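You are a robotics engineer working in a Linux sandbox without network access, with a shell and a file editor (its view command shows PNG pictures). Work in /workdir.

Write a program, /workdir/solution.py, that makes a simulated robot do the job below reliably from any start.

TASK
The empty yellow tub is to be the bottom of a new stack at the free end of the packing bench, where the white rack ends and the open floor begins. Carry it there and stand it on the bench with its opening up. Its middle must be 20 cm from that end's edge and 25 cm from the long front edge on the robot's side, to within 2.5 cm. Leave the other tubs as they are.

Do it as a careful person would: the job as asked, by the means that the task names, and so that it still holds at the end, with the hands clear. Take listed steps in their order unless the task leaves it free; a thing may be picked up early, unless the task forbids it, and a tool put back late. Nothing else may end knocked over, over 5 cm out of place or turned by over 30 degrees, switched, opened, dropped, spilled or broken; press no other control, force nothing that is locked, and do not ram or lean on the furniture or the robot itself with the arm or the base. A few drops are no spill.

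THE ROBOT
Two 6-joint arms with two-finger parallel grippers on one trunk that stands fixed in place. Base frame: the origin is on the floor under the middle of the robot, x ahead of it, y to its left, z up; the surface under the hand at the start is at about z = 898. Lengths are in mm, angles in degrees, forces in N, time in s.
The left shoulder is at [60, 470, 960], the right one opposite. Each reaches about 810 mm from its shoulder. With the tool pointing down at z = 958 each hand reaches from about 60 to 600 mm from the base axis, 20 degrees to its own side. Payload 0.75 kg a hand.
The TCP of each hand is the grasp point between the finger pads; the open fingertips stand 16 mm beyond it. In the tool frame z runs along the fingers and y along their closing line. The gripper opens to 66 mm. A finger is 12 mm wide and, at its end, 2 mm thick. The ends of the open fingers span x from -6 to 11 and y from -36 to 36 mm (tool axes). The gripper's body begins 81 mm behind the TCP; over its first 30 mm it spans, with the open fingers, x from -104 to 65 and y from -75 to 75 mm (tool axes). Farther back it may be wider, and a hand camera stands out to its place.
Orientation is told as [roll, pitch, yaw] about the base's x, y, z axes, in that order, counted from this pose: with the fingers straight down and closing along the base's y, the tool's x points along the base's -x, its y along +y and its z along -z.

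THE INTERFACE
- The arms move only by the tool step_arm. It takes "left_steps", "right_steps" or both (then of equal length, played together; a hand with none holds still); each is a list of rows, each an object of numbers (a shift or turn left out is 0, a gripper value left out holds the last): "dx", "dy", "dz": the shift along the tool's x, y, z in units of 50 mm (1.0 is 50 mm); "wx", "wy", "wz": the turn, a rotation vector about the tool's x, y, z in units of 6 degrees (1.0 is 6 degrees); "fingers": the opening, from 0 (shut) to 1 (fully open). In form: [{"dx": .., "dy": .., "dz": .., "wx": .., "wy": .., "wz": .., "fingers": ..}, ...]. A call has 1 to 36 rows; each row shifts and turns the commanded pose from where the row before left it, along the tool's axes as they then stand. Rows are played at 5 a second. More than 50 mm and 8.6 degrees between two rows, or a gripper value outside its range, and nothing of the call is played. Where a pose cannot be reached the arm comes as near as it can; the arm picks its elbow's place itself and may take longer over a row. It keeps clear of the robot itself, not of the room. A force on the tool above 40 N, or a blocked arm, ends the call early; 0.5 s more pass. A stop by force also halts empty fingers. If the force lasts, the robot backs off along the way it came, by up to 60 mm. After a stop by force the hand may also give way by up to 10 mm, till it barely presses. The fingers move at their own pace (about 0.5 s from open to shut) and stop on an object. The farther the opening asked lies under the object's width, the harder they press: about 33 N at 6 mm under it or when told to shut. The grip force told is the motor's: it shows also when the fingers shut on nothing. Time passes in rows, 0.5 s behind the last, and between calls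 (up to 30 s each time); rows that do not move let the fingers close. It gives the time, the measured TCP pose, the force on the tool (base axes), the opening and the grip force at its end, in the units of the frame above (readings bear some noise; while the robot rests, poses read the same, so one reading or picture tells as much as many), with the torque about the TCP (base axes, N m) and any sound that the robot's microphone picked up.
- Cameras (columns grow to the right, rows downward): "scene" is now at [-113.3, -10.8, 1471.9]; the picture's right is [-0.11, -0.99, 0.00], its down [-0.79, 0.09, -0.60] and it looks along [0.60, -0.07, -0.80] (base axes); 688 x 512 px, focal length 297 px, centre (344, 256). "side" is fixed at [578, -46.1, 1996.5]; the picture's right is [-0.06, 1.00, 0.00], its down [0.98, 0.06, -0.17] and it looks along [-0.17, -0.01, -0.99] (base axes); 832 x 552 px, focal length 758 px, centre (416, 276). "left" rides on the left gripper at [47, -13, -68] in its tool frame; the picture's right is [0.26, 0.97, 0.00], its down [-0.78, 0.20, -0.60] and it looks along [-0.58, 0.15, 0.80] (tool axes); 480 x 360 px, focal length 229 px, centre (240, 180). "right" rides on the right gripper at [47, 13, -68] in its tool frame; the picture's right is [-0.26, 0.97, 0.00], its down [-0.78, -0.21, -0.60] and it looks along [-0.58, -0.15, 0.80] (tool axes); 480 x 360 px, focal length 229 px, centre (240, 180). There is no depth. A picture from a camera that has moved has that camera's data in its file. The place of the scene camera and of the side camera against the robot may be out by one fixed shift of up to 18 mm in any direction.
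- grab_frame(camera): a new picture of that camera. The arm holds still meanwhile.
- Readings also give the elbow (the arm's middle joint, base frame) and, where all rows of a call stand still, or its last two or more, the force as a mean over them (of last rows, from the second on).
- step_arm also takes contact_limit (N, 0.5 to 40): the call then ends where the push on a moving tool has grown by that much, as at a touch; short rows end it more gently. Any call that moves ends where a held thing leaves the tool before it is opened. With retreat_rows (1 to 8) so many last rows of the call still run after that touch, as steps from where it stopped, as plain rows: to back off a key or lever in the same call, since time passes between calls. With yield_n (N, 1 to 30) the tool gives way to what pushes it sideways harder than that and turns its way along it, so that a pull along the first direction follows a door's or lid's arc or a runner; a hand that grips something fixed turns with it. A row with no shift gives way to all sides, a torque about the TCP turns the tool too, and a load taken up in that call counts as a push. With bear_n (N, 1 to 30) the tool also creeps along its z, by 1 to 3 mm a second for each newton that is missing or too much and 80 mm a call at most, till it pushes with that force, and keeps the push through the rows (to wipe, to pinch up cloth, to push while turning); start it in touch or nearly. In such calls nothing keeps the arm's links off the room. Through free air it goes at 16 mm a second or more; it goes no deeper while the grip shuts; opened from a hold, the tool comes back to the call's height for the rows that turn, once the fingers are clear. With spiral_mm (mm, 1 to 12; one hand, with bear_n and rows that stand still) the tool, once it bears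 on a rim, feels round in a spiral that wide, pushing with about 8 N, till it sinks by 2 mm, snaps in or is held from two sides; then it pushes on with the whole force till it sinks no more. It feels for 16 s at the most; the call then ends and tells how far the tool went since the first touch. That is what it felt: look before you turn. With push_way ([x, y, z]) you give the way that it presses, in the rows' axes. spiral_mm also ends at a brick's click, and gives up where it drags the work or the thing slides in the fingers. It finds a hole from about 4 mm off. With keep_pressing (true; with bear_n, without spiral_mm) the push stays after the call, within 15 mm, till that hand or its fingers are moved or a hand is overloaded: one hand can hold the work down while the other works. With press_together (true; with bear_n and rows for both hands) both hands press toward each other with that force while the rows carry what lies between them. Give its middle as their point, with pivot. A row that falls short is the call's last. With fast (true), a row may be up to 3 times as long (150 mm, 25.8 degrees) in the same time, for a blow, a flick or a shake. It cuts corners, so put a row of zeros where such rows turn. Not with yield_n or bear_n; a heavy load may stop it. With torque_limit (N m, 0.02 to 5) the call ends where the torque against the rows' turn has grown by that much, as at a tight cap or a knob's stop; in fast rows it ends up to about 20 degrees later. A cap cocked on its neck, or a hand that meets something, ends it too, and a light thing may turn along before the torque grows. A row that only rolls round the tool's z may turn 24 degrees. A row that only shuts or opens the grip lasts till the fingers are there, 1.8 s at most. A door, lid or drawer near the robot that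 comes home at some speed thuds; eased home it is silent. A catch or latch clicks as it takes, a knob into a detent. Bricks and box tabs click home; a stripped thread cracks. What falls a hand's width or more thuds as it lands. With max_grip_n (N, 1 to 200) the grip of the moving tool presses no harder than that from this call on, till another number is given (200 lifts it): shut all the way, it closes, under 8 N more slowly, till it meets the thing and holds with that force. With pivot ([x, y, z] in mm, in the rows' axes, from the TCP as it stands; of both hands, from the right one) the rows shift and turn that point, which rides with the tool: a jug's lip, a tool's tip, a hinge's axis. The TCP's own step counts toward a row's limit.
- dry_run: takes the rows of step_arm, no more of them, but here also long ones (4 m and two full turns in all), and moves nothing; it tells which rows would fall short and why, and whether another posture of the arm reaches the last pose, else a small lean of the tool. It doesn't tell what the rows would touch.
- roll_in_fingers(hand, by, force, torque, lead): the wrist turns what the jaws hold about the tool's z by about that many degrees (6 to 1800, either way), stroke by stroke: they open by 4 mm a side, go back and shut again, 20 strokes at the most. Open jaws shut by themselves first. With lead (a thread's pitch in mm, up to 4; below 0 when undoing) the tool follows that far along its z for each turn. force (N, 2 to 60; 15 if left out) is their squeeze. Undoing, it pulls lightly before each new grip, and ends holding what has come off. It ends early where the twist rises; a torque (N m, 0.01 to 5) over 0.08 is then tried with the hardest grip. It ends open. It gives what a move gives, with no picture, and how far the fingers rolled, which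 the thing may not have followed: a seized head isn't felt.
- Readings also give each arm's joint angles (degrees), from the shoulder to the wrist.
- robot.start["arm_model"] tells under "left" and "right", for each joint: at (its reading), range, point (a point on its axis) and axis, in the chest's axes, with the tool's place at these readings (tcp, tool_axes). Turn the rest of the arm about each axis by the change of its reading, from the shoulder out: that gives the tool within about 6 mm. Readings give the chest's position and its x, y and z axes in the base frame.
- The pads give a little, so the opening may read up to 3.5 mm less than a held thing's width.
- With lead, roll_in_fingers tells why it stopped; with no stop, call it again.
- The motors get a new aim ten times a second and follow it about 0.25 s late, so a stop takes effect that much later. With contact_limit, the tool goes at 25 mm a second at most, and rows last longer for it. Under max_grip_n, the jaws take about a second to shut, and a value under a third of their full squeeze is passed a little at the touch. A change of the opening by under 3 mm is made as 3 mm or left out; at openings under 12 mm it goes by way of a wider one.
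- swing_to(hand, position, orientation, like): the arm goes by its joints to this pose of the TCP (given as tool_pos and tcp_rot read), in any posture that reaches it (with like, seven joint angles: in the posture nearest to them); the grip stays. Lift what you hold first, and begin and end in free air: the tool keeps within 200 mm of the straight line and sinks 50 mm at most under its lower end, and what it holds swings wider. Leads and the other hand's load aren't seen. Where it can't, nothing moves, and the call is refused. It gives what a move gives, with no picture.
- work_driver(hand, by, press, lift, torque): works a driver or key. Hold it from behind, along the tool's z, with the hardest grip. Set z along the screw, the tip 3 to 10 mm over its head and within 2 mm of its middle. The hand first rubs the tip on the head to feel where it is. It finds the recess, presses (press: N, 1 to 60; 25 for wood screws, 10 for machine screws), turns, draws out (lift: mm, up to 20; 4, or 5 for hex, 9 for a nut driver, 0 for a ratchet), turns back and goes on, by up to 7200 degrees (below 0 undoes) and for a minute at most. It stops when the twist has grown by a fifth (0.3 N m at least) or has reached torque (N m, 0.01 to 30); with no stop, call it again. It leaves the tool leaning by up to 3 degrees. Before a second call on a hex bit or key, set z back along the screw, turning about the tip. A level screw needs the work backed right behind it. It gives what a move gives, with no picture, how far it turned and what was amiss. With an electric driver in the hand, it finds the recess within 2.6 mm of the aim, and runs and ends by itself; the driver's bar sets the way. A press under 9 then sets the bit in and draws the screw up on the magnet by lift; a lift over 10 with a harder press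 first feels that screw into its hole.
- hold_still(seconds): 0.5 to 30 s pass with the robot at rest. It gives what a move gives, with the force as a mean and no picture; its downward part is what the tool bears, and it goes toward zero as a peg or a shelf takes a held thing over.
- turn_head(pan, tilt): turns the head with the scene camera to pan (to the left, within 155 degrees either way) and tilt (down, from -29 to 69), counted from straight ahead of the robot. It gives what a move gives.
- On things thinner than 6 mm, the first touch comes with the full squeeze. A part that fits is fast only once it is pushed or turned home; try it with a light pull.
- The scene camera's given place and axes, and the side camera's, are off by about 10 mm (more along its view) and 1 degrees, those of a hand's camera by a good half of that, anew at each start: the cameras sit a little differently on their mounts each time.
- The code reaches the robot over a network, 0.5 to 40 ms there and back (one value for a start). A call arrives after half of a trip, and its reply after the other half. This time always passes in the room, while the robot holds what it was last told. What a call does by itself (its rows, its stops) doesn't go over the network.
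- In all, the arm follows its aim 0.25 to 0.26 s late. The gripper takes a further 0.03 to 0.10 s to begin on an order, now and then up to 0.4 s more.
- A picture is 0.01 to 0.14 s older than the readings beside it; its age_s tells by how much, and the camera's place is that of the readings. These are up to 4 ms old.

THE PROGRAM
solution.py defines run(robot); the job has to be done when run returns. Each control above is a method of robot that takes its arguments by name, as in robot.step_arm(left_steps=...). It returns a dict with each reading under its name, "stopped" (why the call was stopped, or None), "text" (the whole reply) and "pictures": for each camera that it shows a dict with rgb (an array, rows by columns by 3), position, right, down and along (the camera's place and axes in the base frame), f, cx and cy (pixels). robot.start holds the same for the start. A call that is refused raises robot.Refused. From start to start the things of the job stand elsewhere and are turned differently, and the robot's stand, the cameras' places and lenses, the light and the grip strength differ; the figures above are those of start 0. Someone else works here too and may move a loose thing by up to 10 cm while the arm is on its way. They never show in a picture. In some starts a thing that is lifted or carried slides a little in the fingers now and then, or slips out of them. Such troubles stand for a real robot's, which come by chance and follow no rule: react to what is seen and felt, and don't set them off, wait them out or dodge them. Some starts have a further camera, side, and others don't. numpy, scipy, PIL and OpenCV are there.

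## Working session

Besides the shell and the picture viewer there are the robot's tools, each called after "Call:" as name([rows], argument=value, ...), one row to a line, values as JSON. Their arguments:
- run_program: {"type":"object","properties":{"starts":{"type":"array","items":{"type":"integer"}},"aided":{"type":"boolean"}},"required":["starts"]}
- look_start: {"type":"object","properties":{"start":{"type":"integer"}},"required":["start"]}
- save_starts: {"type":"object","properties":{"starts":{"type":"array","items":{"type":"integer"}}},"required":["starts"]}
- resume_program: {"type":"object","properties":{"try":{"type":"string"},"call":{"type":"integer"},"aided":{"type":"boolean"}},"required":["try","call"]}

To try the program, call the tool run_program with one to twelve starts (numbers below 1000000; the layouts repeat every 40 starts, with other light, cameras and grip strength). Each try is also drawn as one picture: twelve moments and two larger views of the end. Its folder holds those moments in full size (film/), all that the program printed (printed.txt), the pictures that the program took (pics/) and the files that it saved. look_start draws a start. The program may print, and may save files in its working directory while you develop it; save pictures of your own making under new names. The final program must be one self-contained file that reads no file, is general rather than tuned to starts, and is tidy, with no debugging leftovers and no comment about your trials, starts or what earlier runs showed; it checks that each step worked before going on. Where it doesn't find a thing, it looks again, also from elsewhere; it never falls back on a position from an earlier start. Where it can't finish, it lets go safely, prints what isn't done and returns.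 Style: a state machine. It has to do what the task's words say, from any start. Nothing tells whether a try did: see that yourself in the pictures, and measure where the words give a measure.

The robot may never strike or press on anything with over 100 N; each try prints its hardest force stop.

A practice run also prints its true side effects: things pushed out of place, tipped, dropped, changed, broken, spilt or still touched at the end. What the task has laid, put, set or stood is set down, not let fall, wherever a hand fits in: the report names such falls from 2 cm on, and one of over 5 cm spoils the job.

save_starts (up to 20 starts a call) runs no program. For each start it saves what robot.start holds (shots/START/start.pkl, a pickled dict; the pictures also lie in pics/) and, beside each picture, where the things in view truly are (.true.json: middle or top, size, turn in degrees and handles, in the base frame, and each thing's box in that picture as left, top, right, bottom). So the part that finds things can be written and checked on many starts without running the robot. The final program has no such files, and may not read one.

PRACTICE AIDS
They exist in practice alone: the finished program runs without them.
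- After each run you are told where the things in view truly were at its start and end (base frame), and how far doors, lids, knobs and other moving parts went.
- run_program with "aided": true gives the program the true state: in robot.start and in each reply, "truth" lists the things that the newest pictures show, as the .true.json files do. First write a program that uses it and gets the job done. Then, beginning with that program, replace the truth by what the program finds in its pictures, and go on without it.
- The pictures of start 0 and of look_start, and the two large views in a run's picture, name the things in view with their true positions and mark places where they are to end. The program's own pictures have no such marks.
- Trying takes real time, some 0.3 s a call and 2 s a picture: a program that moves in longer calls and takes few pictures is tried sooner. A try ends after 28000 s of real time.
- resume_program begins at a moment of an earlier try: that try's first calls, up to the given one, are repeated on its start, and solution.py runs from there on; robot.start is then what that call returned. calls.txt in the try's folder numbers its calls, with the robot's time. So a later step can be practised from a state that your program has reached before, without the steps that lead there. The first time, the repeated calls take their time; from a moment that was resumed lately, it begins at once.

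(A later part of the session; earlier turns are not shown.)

```bash
cd /workdir; cat > summ.py <<'E'
import re,glob,ast,numpy as np
for s in [0,1,2,3,4,5,6,7,10,13,17,19]:
    out=''
    for l in open(f'runs/003_start{s}/printed.txt'):
        if l.startswith('PARAM'):
            if 'left' in l: break
            out+=l.strip()[6:]+' ';prev=None
        m=re.match(r'\s+T (\w+) (.*)',l)
        if m and out:
            t=ast.literal_eval(m[2]);c=[int(x) for x in t['centre']]+[int(t['yaw']),t['tilt']]
            if c!=prev: out+=f"{m[1]}{c} ".replace(', ',',')
            prev=c
        if l.startswith('shut'): out+='op'+l.split()[-4]+' '
    print(s,out)
E
python3 summ.py; grep -E "^(shut|down|view)" runs/003_start6/printed.txt | head -8 | cut -c1-150; cat runs/003_start6/calls.txt | sed -n '10,24p' | cut -c1-100
cat > dd.py <<'E'
import pickle,glob,numpy as np,cv2
from PIL import Image
def load(pat='runs/003_start*'):
    D={}
    for f in glob.glob(pat+'/data.pkl'):
        D[int(f.split('start')[1].split('/')[0])]=pickle.load(open(f,'rb'))
    return dict(sorted(D.items()))
def ttub(d):
    x=[t for t in d['truth'] if t['name']=='storage tub' and t['tilt']<90];return x[0] if x else None
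def tbench(d): return [t for t in d['truth'] if 'bench' in t['name']][0]
def montage(ims,cols,name,size=None):
    if size: ims=[cv2.resize(i,size,interpolation=cv2.INTER_AREA) for i in ims]
    h,w=ims[0].shape[:2];rows=-(-len(ims)//cols);M=np.zeros((rows*h,cols*w,3),np.uint8)
    for k,i in enumerate(ims): M[k//cols*h:k//cols*h+h,k%cols*w:k%cols*w+w]=i if i.ndim==3 else i[...,None]
    Image.fromarray(M).save('/workdir/pics/'+name)
def gam(a): return (255*(a/255.)**.6).astype(np.uint8)
E
python3 - <<'E'
from dd import *
D=load()
for s in (0,1):
  for d in D[s][:3]: print(d['tag'],{k:v for k,v in d['pic'].items() if k!='rgb'})
print([(D[s][2]['pic']['position'].round().tolist(),D[s][2]['pic']['f']) for s in D])
ims=[]
for s in (0,6,19):
    ims+=[gam(d['pic']['rgb']) for d in D[s] if d['cam']=='right'][-6:-1]
ims+=[gam(d['pic']['rgb']) for d in D[3] if d['cam']=='left'][-6:-1]
montage(ims,5,'a.png',(360,270))
E
```

```text
0 right 14 20 40 view1[488,-253,965,2,0] op2.3 shut[488,-248,965,2,0] lift[485,-251,992,2,3] carry[445,2,994,2,3] after_right[447,7,965,1,0] 
1 right 10 20 30 view1[487,-329,974,-4,0] op5.6 shut[487,-329,974,-5,0] lift[487,-334,999,-5,5] carry[478,-2,1002,-5,5] after_right[480,6,974,-6,0] 
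2 right 10 20 20 view1[485,-271,968,1,0] op7.6 shut[485,-270,968,1,0] lift[483,-278,991,1,7] carry[421,-8,1001,0,8] after_right[418,2,968,0,0] 
3 right 10 10 30 view1[527,-220,966,-5,0] op5.2 shut[530,-220,966,-8,0] lift[529,-226,998,-9,5] carry[503,-11,991,-9,6] after_right[506,-1,966,-9,0] 
4 right 18 20 30 view1[529,-389,961,0,0] view3[578,-353,961,0,0] view1[601,-336,961,0,0] op6.0 shut[602,-327,973,-1,8] lift[597,-326,1014,1,8] carry[465,6,1006,0,7] after_right[474,13,961,-1,0] 
5 right 18 10 40 view1[498,-286,976,-3,0] op2.7 shut[497,-276,984,-2,5] lift[497,-276,1022,-2,5] carry[455,5,1020,-3,3] after_right[457,6,976,-3,0] 
6 right 10 10 40 view1[472,-410,964,-7,0] view3[386,-456,964,-7,0] op3.4 shut[386,-451,964,-7,0] lift[380,-455,996,-4,3] carry[474,-8,999,-5,5] after_right[476,0,964,-4,0] 
7 right 14 10 20 view1[513,-140,978,7,0] view3[520,-237,978,6,0] op5.8 shut[520,-236,979,6,0] lift[517,-239,1018,7,2] carry[465,-8,1014,7,5] after_right[465,-2,978,7,0] 
10 right 18 20 30 view1[570,-379,975,4,0] op4.4 shut[571,-371,980,3,4] lift[569,-372,1020,4,3] carry[478,3,1014,3,2] after_right[480,7,975,4,0] 
13 right 18 10 30 view1[434,-311,961,-6,0] op3.7 shut[433,-308,961,-5,0] lift[432,-309,994,-5,2] carry[459,8,1004,-6,3] after_right[453,12,961,-4,0] 
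17 right 18 20 30 view1[609,-298,973,-1,0] op3.7 shut[612,-292,979,-3,4] lift[609,-294,1018,-3,3] carry[520,0,1008,-3,2] after_right[572,-31,973,-3,0] 
19 right 18 20 30 view1[480,-226,978,6,0] op6.1 shut[481,-215,991,4,9] lift[477,-215,1024,5,9] carry[429,6,1030,5,8] after_right[435,9,978,3,0] 
view1 cmd [ 333.7 -448.2 1159.1] [10.2 -9.8 -8.8] t 16.4 [329.2, -450.5, 1158.4] [10.2, -10.0, -8.7] [-9.1, -2.0, -8.6] [-0.1, 0.44, 0.07] 66.1 0.0 No
view2 cmd [ 442.1 -525.1 1120.3] [10.2 -9.8 -8.8] t 18.4 [438.1, -524.2, 1122.6] [10.5, -9.9, -8.9] [-11.7, 4.3, -8.4] [-0.05, 0.29, 0.0] 66.1 0.1 Non
view3 cmd [ 450.8 -518.4 1076.6] [10.2 -9.8 -8.8] t 19.7 [448.9, -519.8, 1081.8] [10.5, -10.5, -9.1] [0.8, -0.8, 6.4] [0.09, 0.39, 0.06] 66.1 0.0 None
view1 cmd [ 247.7 -494.2 1159.1] [10.2 -9.8 -8.8] t 22.2 [249.5, -497.6, 1158.1] [10.5, -10.1, -9.0] [9.6, -1.3, 7.4] [-0.18, -0.33, -0.13] 66.1 0.1 N
view2 cmd [ 356.1 -571.1 1120.3] [10.2 -9.8 -8.8] t 24.1 [352.7, -571.4, 1119.8] [10.7, -9.8, -8.9] [-9.7, 6.2, -6.4] [0.07, 0.42, 0.04] 66.1 0.0 None
view3 cmd [ 364.8 -564.4 1076.6] [10.2 -9.8 -8.8] t 25.4 [364.5, -565.5, 1080.7] [10.6, -10.7, -8.8] [-0.5, -1.3, 5.4] [0.27, 0.34, 0.11] 66.1 0.1 Non
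down cmd [ 374.4 -550.7  993. ] [10.2 -9.8 -8.8] t 28.1 [373.3, -550.4, 998.3] [10.6, -10.7, -9.0] [0.2, -1.3, 7.4] [0.08, 0.49, 0.07] 65.7 0.1 None [
shut cmd [ 374.4 -550.7  993. ] [10.2 -9.8 -8.8] t 29.7 [373.9, -549.2, 997.5] [11.4, -10.4, -10.7] [-3.6, -0.5, 5.6] [0.89, 0.28, -0.15] 3.4 33.2 Non
10 12.2 s grab_frame
11 13.5 s turn_head
12 14.5 s hold_still
13 14.5 s grab_frame
14 14.5 s grab_frame
15 16.4 s step_arm
16 16.4 s grab_frame
17 18.4 s step_arm
18 18.4 s grab_frame
19 19.7 s step_arm
20 19.7 s grab_frame
21 22.2 s step_arm
22 22.2 s grab_frame
23 24.1 s step_arm
24 24.1 s grab_frame
pan-25 {'position': array([-108.8,  -45.6, 1491.3]), 'right': array([-0.4217, -0.9067,  0.    ]), 'down': array([-0.6058,  0.2817, -0.7441]), 'along': array([ 0.6747, -0.3138, -0.6681]), 'f': 296.7, 'cx': 344.0, 'cy': 256.0, 'age_s': 0.025}
pan25 {'position': array([-108.7,   45.7, 1491.3]), 'right': array([ 0.4211, -0.907 ,  0.    ]), 'down': array([-0.6059, -0.2813, -0.7441]), 'along': array([ 0.6749,  0.3134, -0.6681]), 'f': 296.7, 'cx': 344.0, 'cy': 256.0, 'age_s': 0.024}
pan0 {'position': array([-9.8700e+01, -1.0000e-01,  1.4913e+03]), 'right': array([-0.0013, -1.    ,  0.    ]), 'down': array([-0.6681,  0.0009, -0.7441]), 'along': array([ 0.7441, -0.0009, -0.6681]), 'f': 296.7, 'cx': 344.0, 'cy': 256.0, 'age_s': 0.032}
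pan-25 {'position': array([-109. ,  -45.8, 1491.1]), 'right': array([-0.4235, -0.9059,  0.    ]), 'down': array([-0.6066,  0.2836, -0.7427]), 'along': array([ 0.6728, -0.3145, -0.6697]), 'f': 292.9, 'cx': 344.0, 'cy': 256.0, 'age_s': 0.026}
pan25 {'position': array([-109. ,   45.8, 1491.1]), 'right': array([ 0.4234, -0.9059,  0.    ]), 'down': array([-0.6066, -0.2835, -0.7427]), 'along': array([ 0.6728,  0.3145, -0.6696]), 'f': 292.9, 'cx': 344.0, 'cy': 256.0, 'age_s': 0.042}
pan0 {'position': array([-9.8800e+01, -2.0000e-01,  1.4911e+03]), 'right': array([-0.0017, -1.    ,  0.    ]), 'down': array([-0.6696,  0.0011, -0.7427]), 'along': array([ 0.7427, -0.0013, -0.6696]), 'f': 292.9, 'cx': 344.0, 'cy': 256.0, 'age_s': 0.024}
[([-99.0, -0.0, 1491.0], 296.7), ([-99.0, -0.0, 1491.0], 292.9), ([-99.0, -0.0, 1491.0], 267.4), ([-99.0, 0.0, 1491.0], 295.1), ([-99.0, 0.0, 1491.0], 350.5), ([-99.0, -0.0, 1491.0], 283.3), ([-99.0, 0.0, 1491.0], 305.0), ([-99.0, 0.0, 1491.0], 337.0), ([-99.0, -0.0, 1491.0], 267.0), ([-99.0, 0.0, 1491.0], 313.8), ([-99.0, 0.0, 1491.0], 271.5), ([-99.0, -0.0, 1491.0], 327.7)]
```

View /workdir/pics/a.png

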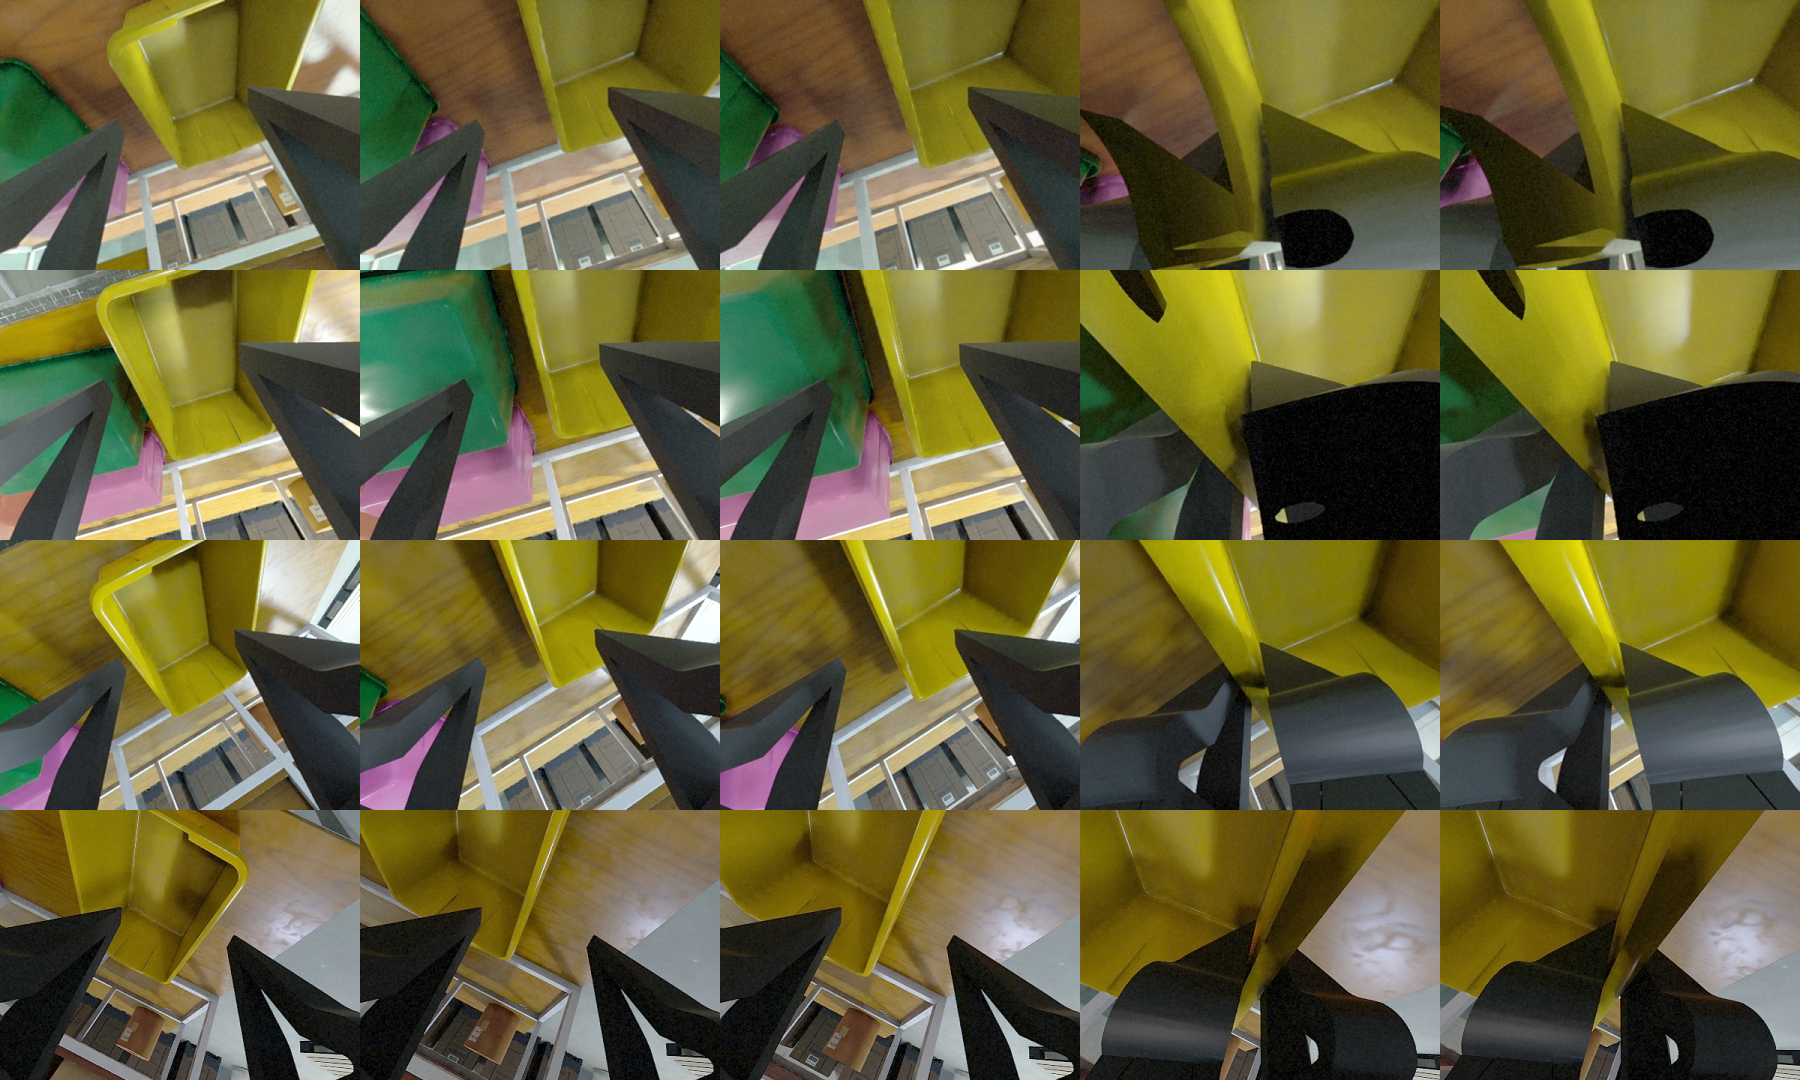

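```bash
cd /workdir; grep -A8 "T carry" runs/003_start17/printed.txt | head -7 | cut -c1-170; python3 - <<'E'
from dd import *
D=load()
print([(d['tag'],[t['centre'][:2] for t in d['truth'] if t.get('tilt')==180][:1]) for d in D[6][3:14]])
ims=[]
for s in (3,6,19,1,13,10):
    a=D[s][2]['pic']['rgb'][130:380,130:630]
    b=cv2.GaussianBlur(a.astype(np.float32),(0,0),.7)+3
    h=np.log(b[...,1]/b[...,0]);sat=1-b[...,2]/np.maximum(b[...,0],b[...,1])
    ims+=[gam(a),cv2.applyColorMap(np.clip((h+1)*200,0,255).astype(np.uint8),cv2.COLORMAP_TURBO)[...,::-1],np.clip(sat*200+50,0,255).astype(np.uint8)]
montage(ims,3,'a.png')
E
```

```text
   T carry {'name': 'storage tub', 'centre': [520.0, 0.0, 1008.0], 'size': [315.0, 212.0, 138.0], 'yaw': -3.0, 'tilt': 2, 'foot_top_z': [935.0, 1080.0]}
lower cmd [ 512.3  -91.2 1009. ] [ 19.1 -19.   -7.4] t 34.7 [516.6, -94.0, 1013.3] [18.3, -20.5, -7.4] [11.9, 8.6, 19.4] [-0.59, 0.42, -0.04] 3.7 32.7 None []
open cmd [ 512.3  -91.2 1009. ] [ 19.1 -19.   -7.4] t 37.0 [516.6, -94.2, 1013.6] [18.2, -20.6, -7.3] [5.4, 4.1, 2.7] [-0.18, 0.34, -0.02] 52.6 0.1 None []
up cmd [ 477.6 -119.7 1098.4] [ 19.1 -19.   -7.4] t 39.4 [482.0, -117.4, 1066.2] [15.7, -17.6, -6.5] [0.7, -0.5, -9.0] [0.14, -0.3, 0.05] 52.6 0.0 None []
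up cmd [ 477.6 -119.7 1120. ] [ 19.1 -19.   -7.4] t 40.6 [479.9, -118.6, 1102.9] [16.8, -18.6, -6.9] [-11.5, -10.6, -11.1] [0.28, -0.19, 0.06] 66.0 0.0 None []
park cmd [ 250. -560. 1150.] [0. 0. 0.] t 43.8 [255.6, -557.5, 1147.3] [-0.2, 0.2, 0.3] [7.7, -3.3, 2.9] [-0.01, -0.36, 0.07] 66.0 0.1 None []
DST [513.93567749   0.         904.        ]
[('start', [[372.0, -751.0]]), ('view1', [[372.0, -751.0]]), ('view2', [[372.0, -751.0]]), ('view3', [[372.0, -751.0]]), ('view1', [[372.0, -751.0]]), ('view2', [[372.0, -751.0]]), ('view3', [[372.0, -751.0]]), ('shut', [[371.0, -757.0]]), ('lift', [[371.0, -757.0]]), ('carry', []), ('after_right', [[371.0, -757.0]])]
```

View /workdir/pics/a.png

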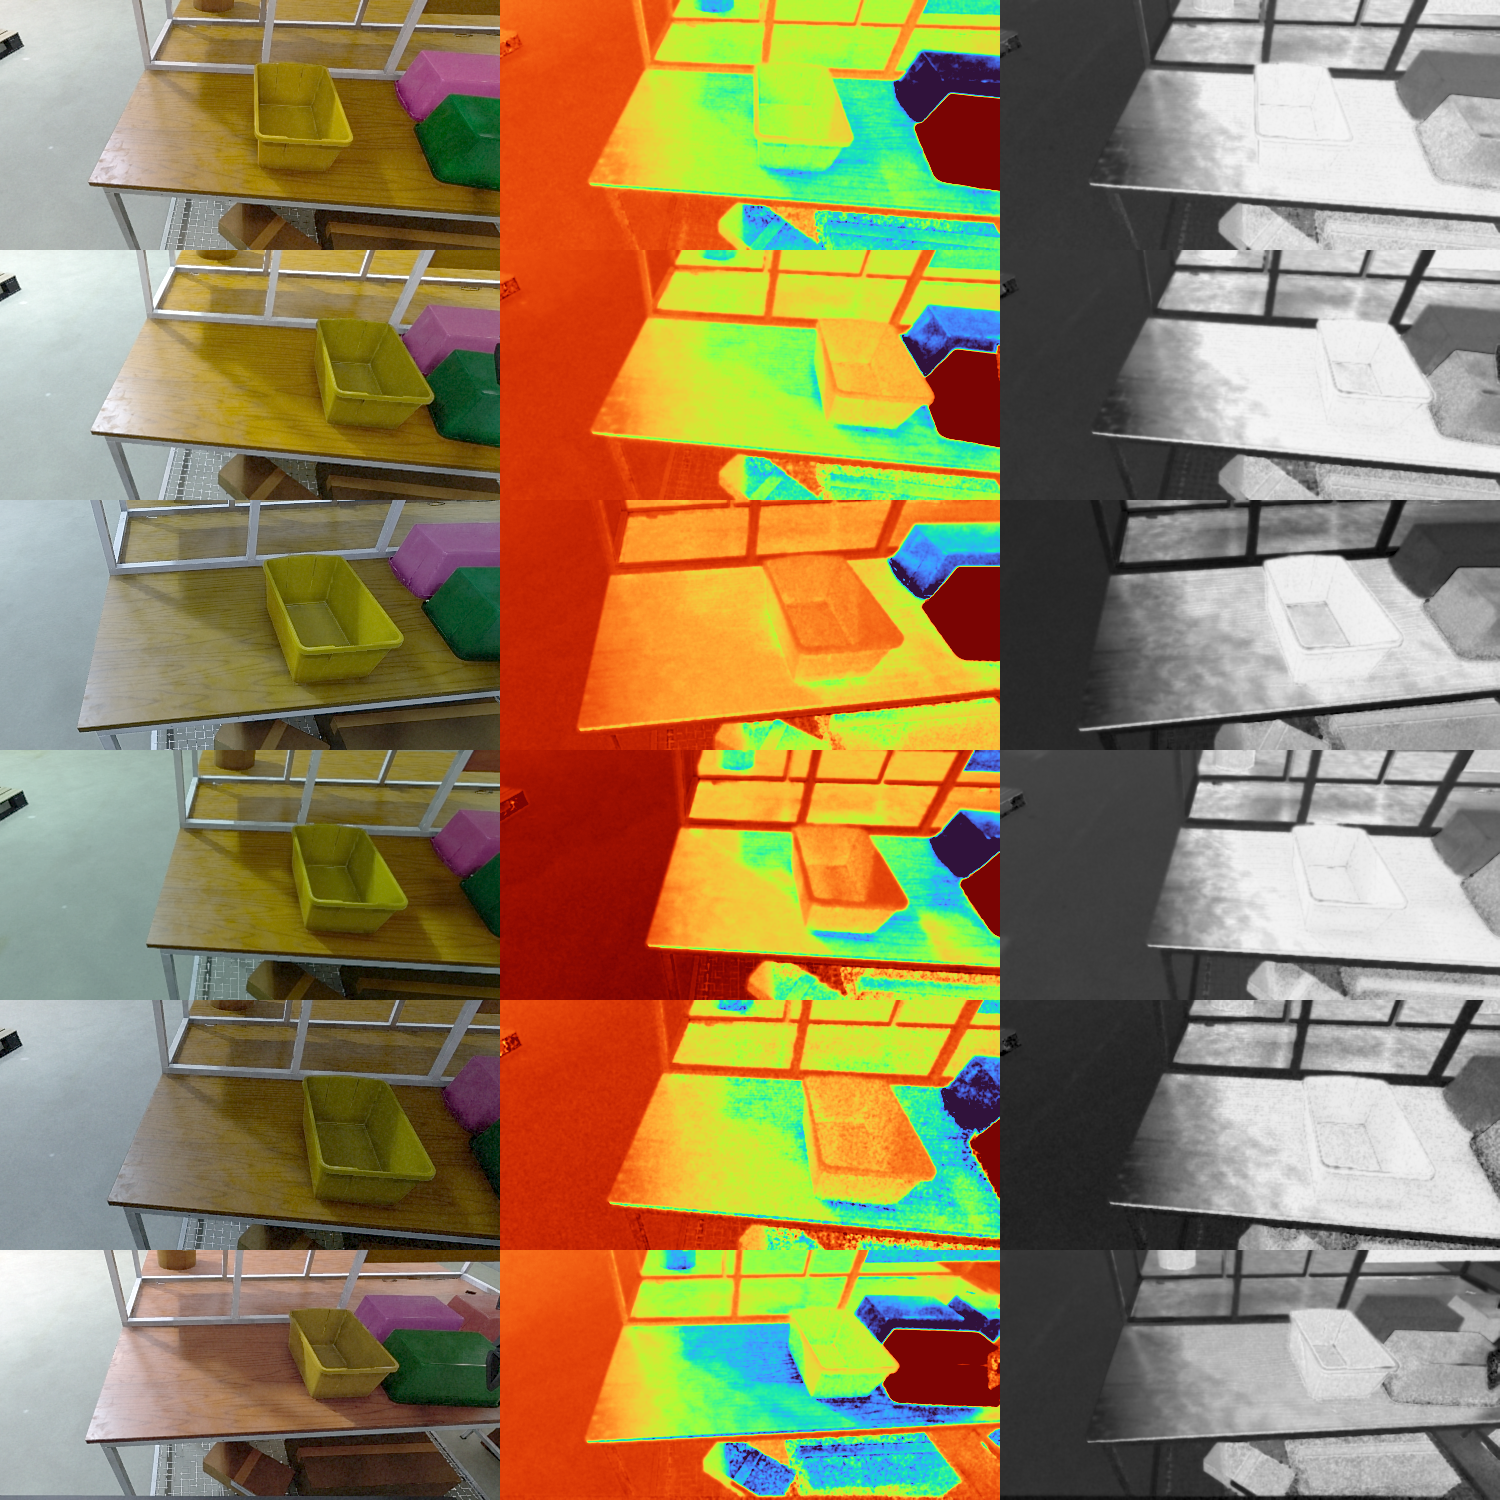

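```bash
cd /workdir; python3 - <<'E'
from dd import *
D=load()
ims=[]
def Y(a):
    b=cv2.GaussianBlur(a.astype(np.float32),(0,0),.7)
    r,g,bl=b[...,0],b[...,1],b[...,2]
    y=(np.minimum(g,2.2*r-g)-.8*bl)/(np.maximum(r,g/1.1)+4)
    return cv2.applyColorMap(np.clip(y*255,0,255).astype(np.uint8),cv2.COLORMAP_TURBO)[...,::-1]
for s in (3,19,6,10):
    ims+=[Y(D[s][2]['pic']['rgb'])[130:400,180:540],Y(D[s][-1]['pic']['rgb'])[130:400,150:510]]
    ims+=[Y([d for d in D[s] if d['cam']==c and d['tag']==t][-1]['pic']['rgb']) for c,t in(('right','view1'),('left','view1'),('left','view3'))]
montage(ims,5,'a.png',(320,240))
E
```

```text
(no output)
```

View /workdir/pics/a.png

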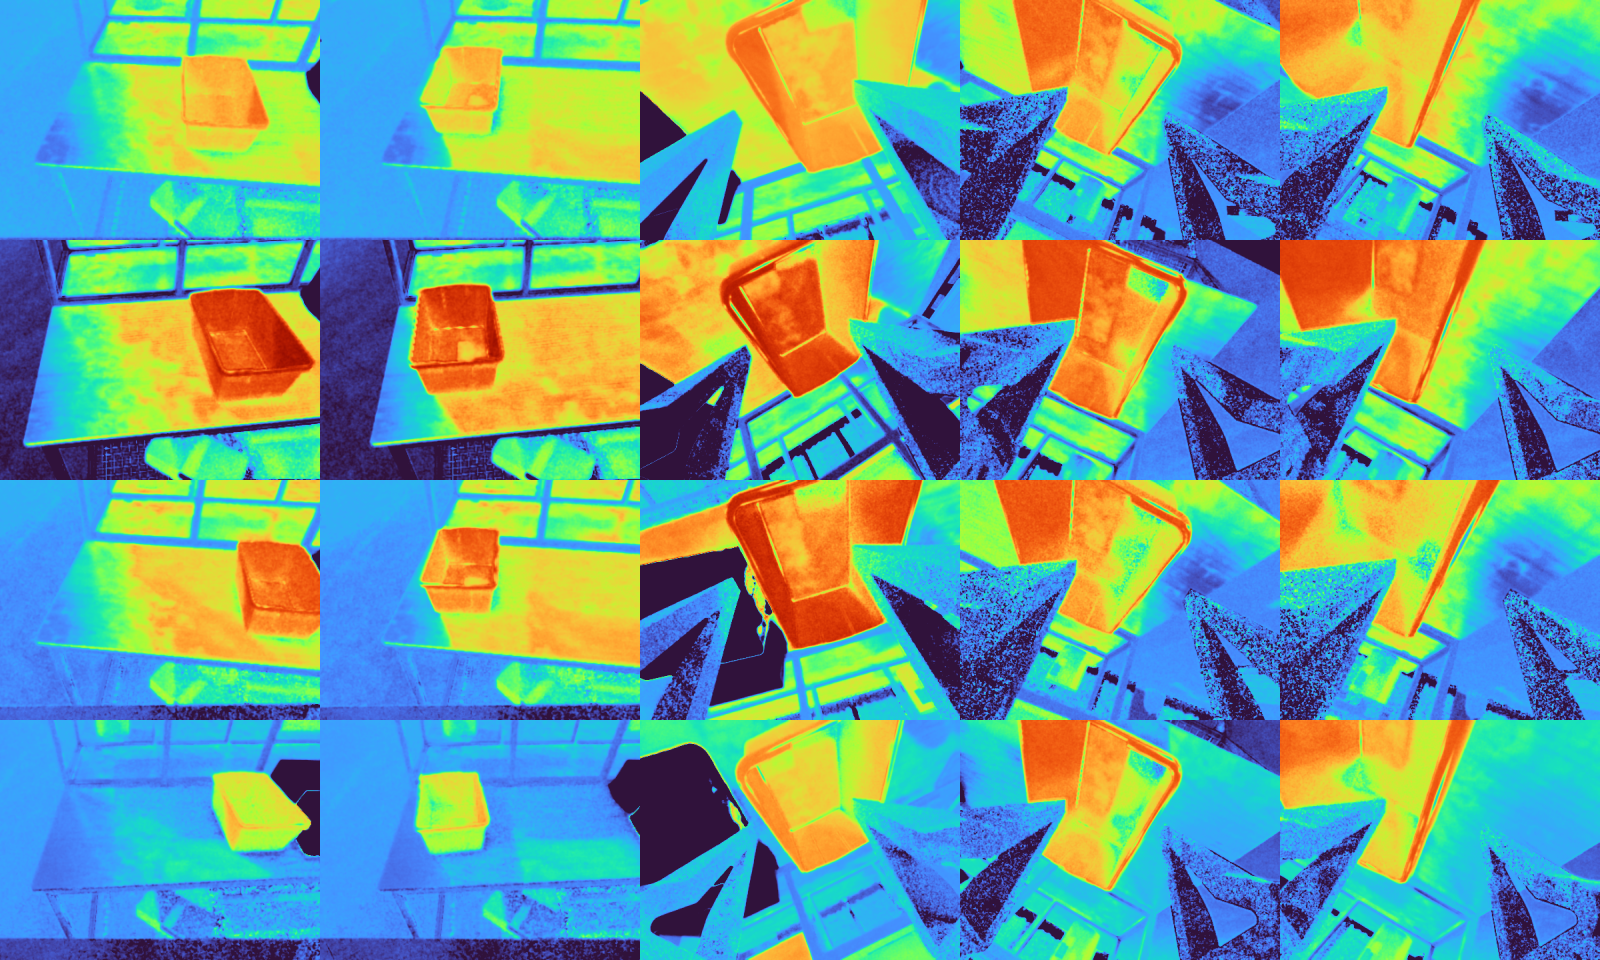

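```bash
cd /workdir; cat > vis.py <<'E'
import cv2
import numpy as np
from scipy.optimize import least_squares
from scipy.spatial.transform import Rotation

UP = np.array([0.0, 0.0, 1.0])

# A tub is a vector: the middle of its foot, its turn, its size, and the lean of the camera that saw it.
X, Y, Z, YAW, LENGTH, WIDTH, HEIGHT, LEAN_X, LEAN_Y = range(9)
SIZE = slice(LENGTH, HEIGHT + 1)
TUB_SIZE = np.array([322.0, 216.0, 135.0])


def turn(vector):
    return Rotation.from_rotvec(np.radians(vector)).as_matrix()


def heading(yaw):
    """The level unit vectors ahead and to the left of a turn."""
    c, s = np.cos(np.radians(yaw)), np.sin(np.radians(yaw))
    return np.array([c, s, 0.0]), np.array([-s, c, 0.0])


def ring(half_length, half_width, radius, bow, height):
    """A level section of the tub, as fractions of its size: a rounded rectangle with bowed ends."""
    arc = np.radians([10, 35, 60, 90])
    quarter = [(half_length, 0.15 * half_width), (half_length - 0.3 * bow, 0.48 * half_width)]
    quarter += zip(half_length - bow - radius * (1 - np.cos(arc)), half_width - radius * (1 - np.sin(arc)))
    return np.array([(sx * x, sy * y, height) for sx in (1, -1) for sy in (1, -1) for x, y in quarter]) / TUB_SIZE


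SH = np.array([20, 9, 12, 2.5, 2.5, 127, 85, 10, 143, 99, 0.])
def parts(s):
    return [np.vstack([ring(161 - s[3], 108 - s[3], s[0] - s[3], s[1], 135), ring(161-s[10], 108-s[10], s[0], s[1], 135 - s[4]), ring(161, 108, s[0], s[1], 135 - s[2])]),
            np.vstack([ring(s[8], s[9], 12, 1, 135 - s[2]), ring(s[5], s[6], s[7], .5, 3), ring(s[5]-3, s[6]-3, s[7]-3, .5, 0)])]
TUB_PARTS = parts(SH)

# Where the open fingers may show in the right hand's picture, as tangents from its middle.
FINGER_ZONES = [[(-0.24, -0.22), (-0.42, -0.24), (-1.3, 0.3), (-1.3, 1.0), (-0.4, 1.0), (-0.22, 0.05)],
                [(0.27, -0.42), (1.3, -0.42), (1.3, 1.0), (0.9, 1.0), (0.27, -0.1)]]


class View:
    """One picture with its camera; for a hand's camera also the tool point about which it may lean."""

    def __init__(self, camera, picture, pivot=None):
        self.camera = camera
        self.position = np.array(picture["position"], float)
        self.pivot = self.position if pivot is None else np.array(pivot, float)
        self.axes = np.column_stack([picture["right"], picture["down"], picture["along"]])
        self.f = picture["f"]
        self.centre = np.array([picture["cx"], picture["cy"]]) - 0.5
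        self.rgb = cv2.GaussianBlur(np.asarray(picture["rgb"], np.float32), (0, 0), 0.7)
        red, green, blue = cv2.split(self.rgb)
        self.yellow = np.clip((np.minimum(green, 2.2 * red - green) - 0.8 * blue) / (red + 4), 0.1, None)
        self.clear = np.ones(red.shape, np.float32)
        if camera in ("left", "right"):
            zone = np.zeros(red.shape, np.uint8)
            mirror = [-1 if camera == "left" else 1, 1]
            cv2.fillPoly(zone, [np.int32(np.multiply(z, mirror) * self.f + self.centre) for z in FINGER_ZONES], 1)
            grey = cv2.blur(0.6 * red - blue, (5, 5)) < 6
            self.clear -= cv2.dilate(zone & grey, np.ones((9, 9), np.uint8))

    def project(self, points):
        local = (points - self.position) @ self.axes
        return self.centre + self.f * local[..., :2] / np.maximum(local[..., 2:], 5.0)

    def place(self, tub, points):
        """Points given as fractions of the tub's size, where this camera believes them to be."""
        world = (points * tub[SIZE]) @ np.array([*heading(tub[YAW]), UP]) + tub[:3]
        return (world - self.pivot) @ turn([tub[LEAN_X], tub[LEAN_Y], 0]) + self.pivot


def sample(image, pixels):
    grid = np.clip(pixels, -9, 9999).astype(np.float32).reshape(len(pixels), -1, 2)
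    return cv2.remap(image, grid, None, cv2.INTER_LINEAR).reshape(pixels.shape[:-1] + image.shape[2:])


def outline(view, tub, spacing):
    """Points of the tub that form its outline in the picture, and the outward normals there."""
    points, normals, hulls = [], [], []
    for part in TUB_PARTS:
        corners = view.place(tub, part)
        rays = corners - view.position
        shadow = np.float32(rays[:, :2] / np.maximum(-rays[:, 2:], 1.0))
        first = cv2.convexHull(shadow, returnPoints=False)[:, 0]
        second = np.roll(first, -1)
        planes = np.cross(rays[first], rays[second])
        planes *= -np.sign(planes @ rays.mean(0))[:, None]
        hulls.append(planes)
        ends = np.concatenate([[0], np.cumsum(np.linalg.norm(corners[second] - corners[first], axis=1))])
        share, edge = np.modf(np.interp(np.arange(0.1, ends[-1], spacing), ends, np.arange(len(ends))))
        edge = edge.astype(int)
        points.append(part[first[edge]] + share[:, None] * (part[second[edge]] - part[first[edge]]))
        normals.append((planes[edge] @ view.axes)[:, :2])
    outer = [((view.place(tub, p) - view.position) @ h.T).max(1) > 0 for p, h in zip(points, hulls[::-1])]
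    outer = np.concatenate(outer)
    points, normals = np.vstack(points)[outer], np.vstack(normals)[outer]
    return points, normals / np.linalg.norm(normals, axis=1, keepdims=True)


def contrast(view, image, pixels, normals, reach):
    """For outlines in the picture: the share of their points with more yellow inside than outside."""
    inside, outside = pixels - reach * normals, pixels + reach * normals
    seen = sample(view.clear, inside) * sample(view.clear, outside) > 0.99
    step = np.tanh((sample(image, inside) - sample(image, outside)) / 0.09)
    return (step * seen).sum(-1) / (seen.sum(-1) + 0.1 * len(normals))


def find_edges(view, image, pixels, normals, reach):
    """Where the image falls along each normal, within the reach: the pixels, and a weight for each."""
    offsets = np.arange(-reach - 1.5, reach + 1.6, 0.5)
    line = pixels[:, None] + offsets[:, None] * normals[:, None]
    profile, clear = sample(image, line), sample(view.clear, line) > 0.99
    fall = (profile[:, :-4] - profile[:, 4:])
    before, middle, after = fall[:, :-2], fall[:, 1:-1], fall[:, 2:]
    offsets = offsets[3:-3]
    peak = (middle >= before) & (middle > after) & (middle > 0.025) & clear[:, :-6] & clear[:, 6:]
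    strength = peak * np.tanh(middle / 0.12)
    rows, best = np.arange(len(pixels)), np.argmax(strength * np.exp(-0.7 * (offsets / reach) ** 2), axis=1)
    bend = np.minimum((before - 2 * middle + after)[rows, best], -1e-6)
    shift = offsets[best] + np.clip(0.25 * (before - after)[rows, best] / bend, -0.25, 0.25)
    return pixels + shift[:, None] * normals, strength[rows, best] * (sample(view.clear, pixels) > 0.99)


class Sighting:
    """The tub fitted to the outline in one picture."""

    def __init__(self, view, tub, prior, spread, reaches):
        self.view, self.tub = view, tub.copy()
        for reach in reaches:
            self.points, self.normals = outline(view, self.tub, 4.0)
            expected = view.project(view.place(self.tub, self.points))
            self.pixels, self.weights = find_edges(view, view.yellow, expected, self.normals, reach)
            gaps = self.gaps(view, self.tub)
            slopes = np.column_stack([(self.gaps(view, self.tub + d) - gaps) / 0.01 for d in np.diag(0.01 * spread)])
            offset, step = (self.tub - prior) / spread, np.zeros(len(tub))
            for _ in range(4):
                trust = 0.3 * self.weights / (1 + ((gaps + slopes @ step) / (0.35 * reach)) ** 2) ** 2
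                weighted = slopes.T * trust / max(1.0, 0.35 * reach) ** 2
                step = -np.linalg.solve(weighted @ slopes + np.eye(len(tub)), weighted @ gaps + offset)
            self.tub += step * spread
        expected = view.project(view.place(self.tub, self.points))
        seen = (sample(view.clear, expected) > 0.99).sum()
        self.weights = self.weights * np.exp(-(self.gaps(view, self.tub) / 1.5) ** 2)
        self.quality = np.minimum(self.weights / 0.5, 1).sum() / (seen + 10)
        self.merit = self.quality + contrast(view, view.yellow, expected, self.normals, 2.5)

    def gaps(self, view, tub):
        return ((view.project(view.place(tub, self.points)) - self.pixels) * self.normals).sum(1)


def search_tub(view, guesses, span, spread):
    """The best sighting within a span (mm) around any of the guesses."""
    reach = 9.0 * view.f / np.linalg.norm(np.mean(guesses, 0)[:3] - view.position)
    image = cv2.GaussianBlur(view.yellow, (0, 0), 0.3 * reach)
    steps = np.arange(-span, span + 1, 8.0)
    shifts = np.array([(x, y, 0) for x in steps for y in steps])
    tubs, scores = [], []
    for guess in guesses:
        points, normals = outline(view, guess, 12.0)
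        pixels = view.project(view.place(guess, points) + shifts[:, None])
        scores.append(contrast(view, image, pixels, normals, reach))
        tubs.append(guess + np.pad(shifts, ((0, 0), (0, 6))))
    tubs, scores = np.vstack(tubs), np.concatenate(scores)
    sightings = []
    for _ in range(8):
        tub = tubs[np.argmax(scores)]
        scores[np.linalg.norm((tubs - tub)[:, :4] * [1, 1, 1, 2.5], axis=1) < 20] = -1
        sightings.append(Sighting(view, tub, tub, spread, np.geomspace(2 * reach, 2.5, 7)))
    return max(sightings, key=lambda s: s.merit)
E
cat > t1.py <<'E'
from dd import *
import vis,time
from vis import *
def truth(d):
    t=ttub(d);return np.array([*t['centre'][:2],t['foot_top_z'][0],t['yaw'],*t['size'],0,0.])
def draw(S,crop=True,sz=(400,300)):
    v=S.view;k=3;im=cv2.resize(gam(v.rgb),None,fx=k,fy=k,interpolation=cv2.INTER_CUBIC)
    im[cv2.resize(v.clear,None,fx=k,fy=k)<.5,2]=140
    P=v.project(v.place(S.tub,S.points))
    for p,w in zip(P,S.weights): cv2.circle(im,tuple(np.int32((p+.5)*k).tolist()),1 if v.camera=='scene' else 4,(0,255,255) if w>.3 else (255,0,0),-1)
    if v.camera in('scene','side'):
        c=(P.max(0)+P.min(0))/2*k;r=max(np.ptp(P[:,0])*.75,np.ptp(P[:,1]))*k*.6
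        im=cv2.getRectSubPix(im,(int(r*8/3),int(2*r)),tuple(c.tolist()))
    return cv2.resize(im,sz,interpolation=cv2.INTER_AREA)
def mk(d): return View(d['cam'],d['pic'],d['read'][d['cam']][0] if d['cam'] in('left','right') else None)
if __name__=='__main__':
    D=load();items=[]
    for s in D:
        for d in D[s]:
            if d['tag'] in('pan0','start','view1','after_right','after_left') and ttub(d):
                v=mk(d);T=truth(d);l=3 if d['cam'] in('left','right') else .7
                sp=np.array([50,50,20,5,.3,.3,.3,l,l])
                S=search_tub(v,[T],40,sp);items.append([S,T,sp])
    sh=vis.SH.copy();sig=np.array([8,5,5,2,2,10,10,5,5,5,1.])
    for it in range(8):
        A=np.diag(1/sig**2);b=(sh-vis.SH)/sig**2
        for item in items:
            S,T,sp=item;vis.TUB_PARTS=parts(sh);S=item[0]=Sighting(S.view,S.tub,T,sp,[6,4,4] if it<4 else [3,2.5]);v=S.view
            def sd(shape):
                out=[]
                for part in parts(shape):
                    rays=v.place(S.tub,part)-v.position
                    f=cv2.convexHull(np.float32(rays[:,:2]/-rays[:,2:]),returnPoints=False)[:,0]
                    pl=np.cross(rays[f],rays[np.roll(f,-1)]);pl*=-np.sign(pl@rays.mean(0))[:,None];pl=pl@v.axes;pl/=np.linalg.norm(pl[:,:2],axis=1)[:,None]
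                    out.append((np.c_[S.pixels-v.centre,np.full(len(S.pixels),v.f)]@pl.T).max(1))
                return -np.minimum(*out)
            g=sd(sh);Js=np.column_stack([(sd(sh+e)-g)/.05 for e in np.eye(len(sh))*.05])
            g0=S.gaps(v,S.tub);Jp=np.column_stack([(S.gaps(v,S.tub+e)-g0)/.01 for e in np.diag(sp*.01)])
            w=.1*S.weights*np.exp(np.minimum((g0/1.5)**2,30))/(1+(g/(2 if it<4 else 1))**2)**2
            Hp=np.linalg.inv((Jp.T*w)@Jp+np.eye(9));C=(Js.T*w)@Jp
            A+=(Js.T*w)@Js-C@Hp@C.T;b+=(Js.T*w)@g-C@Hp@((Jp.T*w)@g+(S.tub-T)/sp)
        sh-=np.linalg.solve(A,b);print(sh.round(1),np.mean([i[0].quality for i in items]).round(3))
    np.set_printoptions(suppress=True,precision=1,linewidth=150)
    for c in('scene','side','left','right'):
        E=np.array([S.tub-T for S,T,_ in items if S.view.camera==c]);print(c,E.mean(0),E.std(0),np.sort([S.quality*100 for S,T,_ in items if S.view.camera==c])[:4])
    ims=[]
    for c in('scene','left','right'):
        L=sorted([i[0] for i in items if i[0].view.camera==c],key=lambda s:s.quality);ims+=[draw(s) for s in L[:3]+L[-1:]]
    montage(ims,4,'a.png')
E
time python3 t1.py
```

```text
[2.040e+01 8.300e+00 1.350e+01 1.900e+00 2.200e+00 1.285e+02 8.660e+01
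 1.060e+01 1.451e+02 9.910e+01 1.000e-01] 0.846
[ 20.6   8.   14.2   1.4   1.9 129.2  87.2  10.6 145.7  99.2   0.2] 0.853
[ 20.9   7.8  14.8   1.3   2.2 129.6  87.4  10.7 146.   99.1   0.3] 0.856
[ 21.2   7.6  14.8   1.1   2.5 129.7  87.5  10.8 146.3  99.1   0.3] 0.857
[2.140e+01 7.500e+00 1.490e+01 9.000e-01 2.500e+00 1.298e+02 8.760e+01
 1.050e+01 1.461e+02 9.920e+01 1.000e-01] 0.856
[ 21.5   7.5  15.    0.8   2.7 129.9  87.6  10.3 146.1  99.2   0. ] 0.855
[ 21.7   7.4  15.    0.8   3.  129.9  87.7  10.4 146.1  99.2  -0. ] 0.854
[ 2.180e+01  7.300e+00  1.510e+01  6.000e-01  2.800e+00  1.300e+02
  8.770e+01  1.020e+01  1.461e+02  9.930e+01 -1.000e-01] 0.855
scene [ 5.  -0.6  1.4  0.2 -0.   0.   0.  -0.1 -0.1] [13.1 11.7 10.5  0.5  0.   0.   0.   0.2  0.3] [87.  87.5 88.5 89.5]
side [ 6.5  4.2 10.2  0.1  0.   0.   0.   0.  -0.2] [10.2  7.5  8.5  0.6  0.   0.1  0.   0.2  0.2] [68.8 68.9 71.6 71.8]
left [-1.8 -3.  -3.3 -1.3  0.  -0.  -0.   0.3  1.4] [9.3 6.9 6.5 1.7 0.  0.  0.  1.2 1.9] [64.1 71.7 74.4 75.8]
right [-7.5 -1.7 -2.5  0.3  0.  -0.   0.  -0.5  1. ] [8.5 6.2 5.9 2.  0.  0.  0.  2.8 1.2] [69.2 76.6 76.6 79.1]
real	0m13.174s
user	0m12.848s
sys	0m0.520s
```

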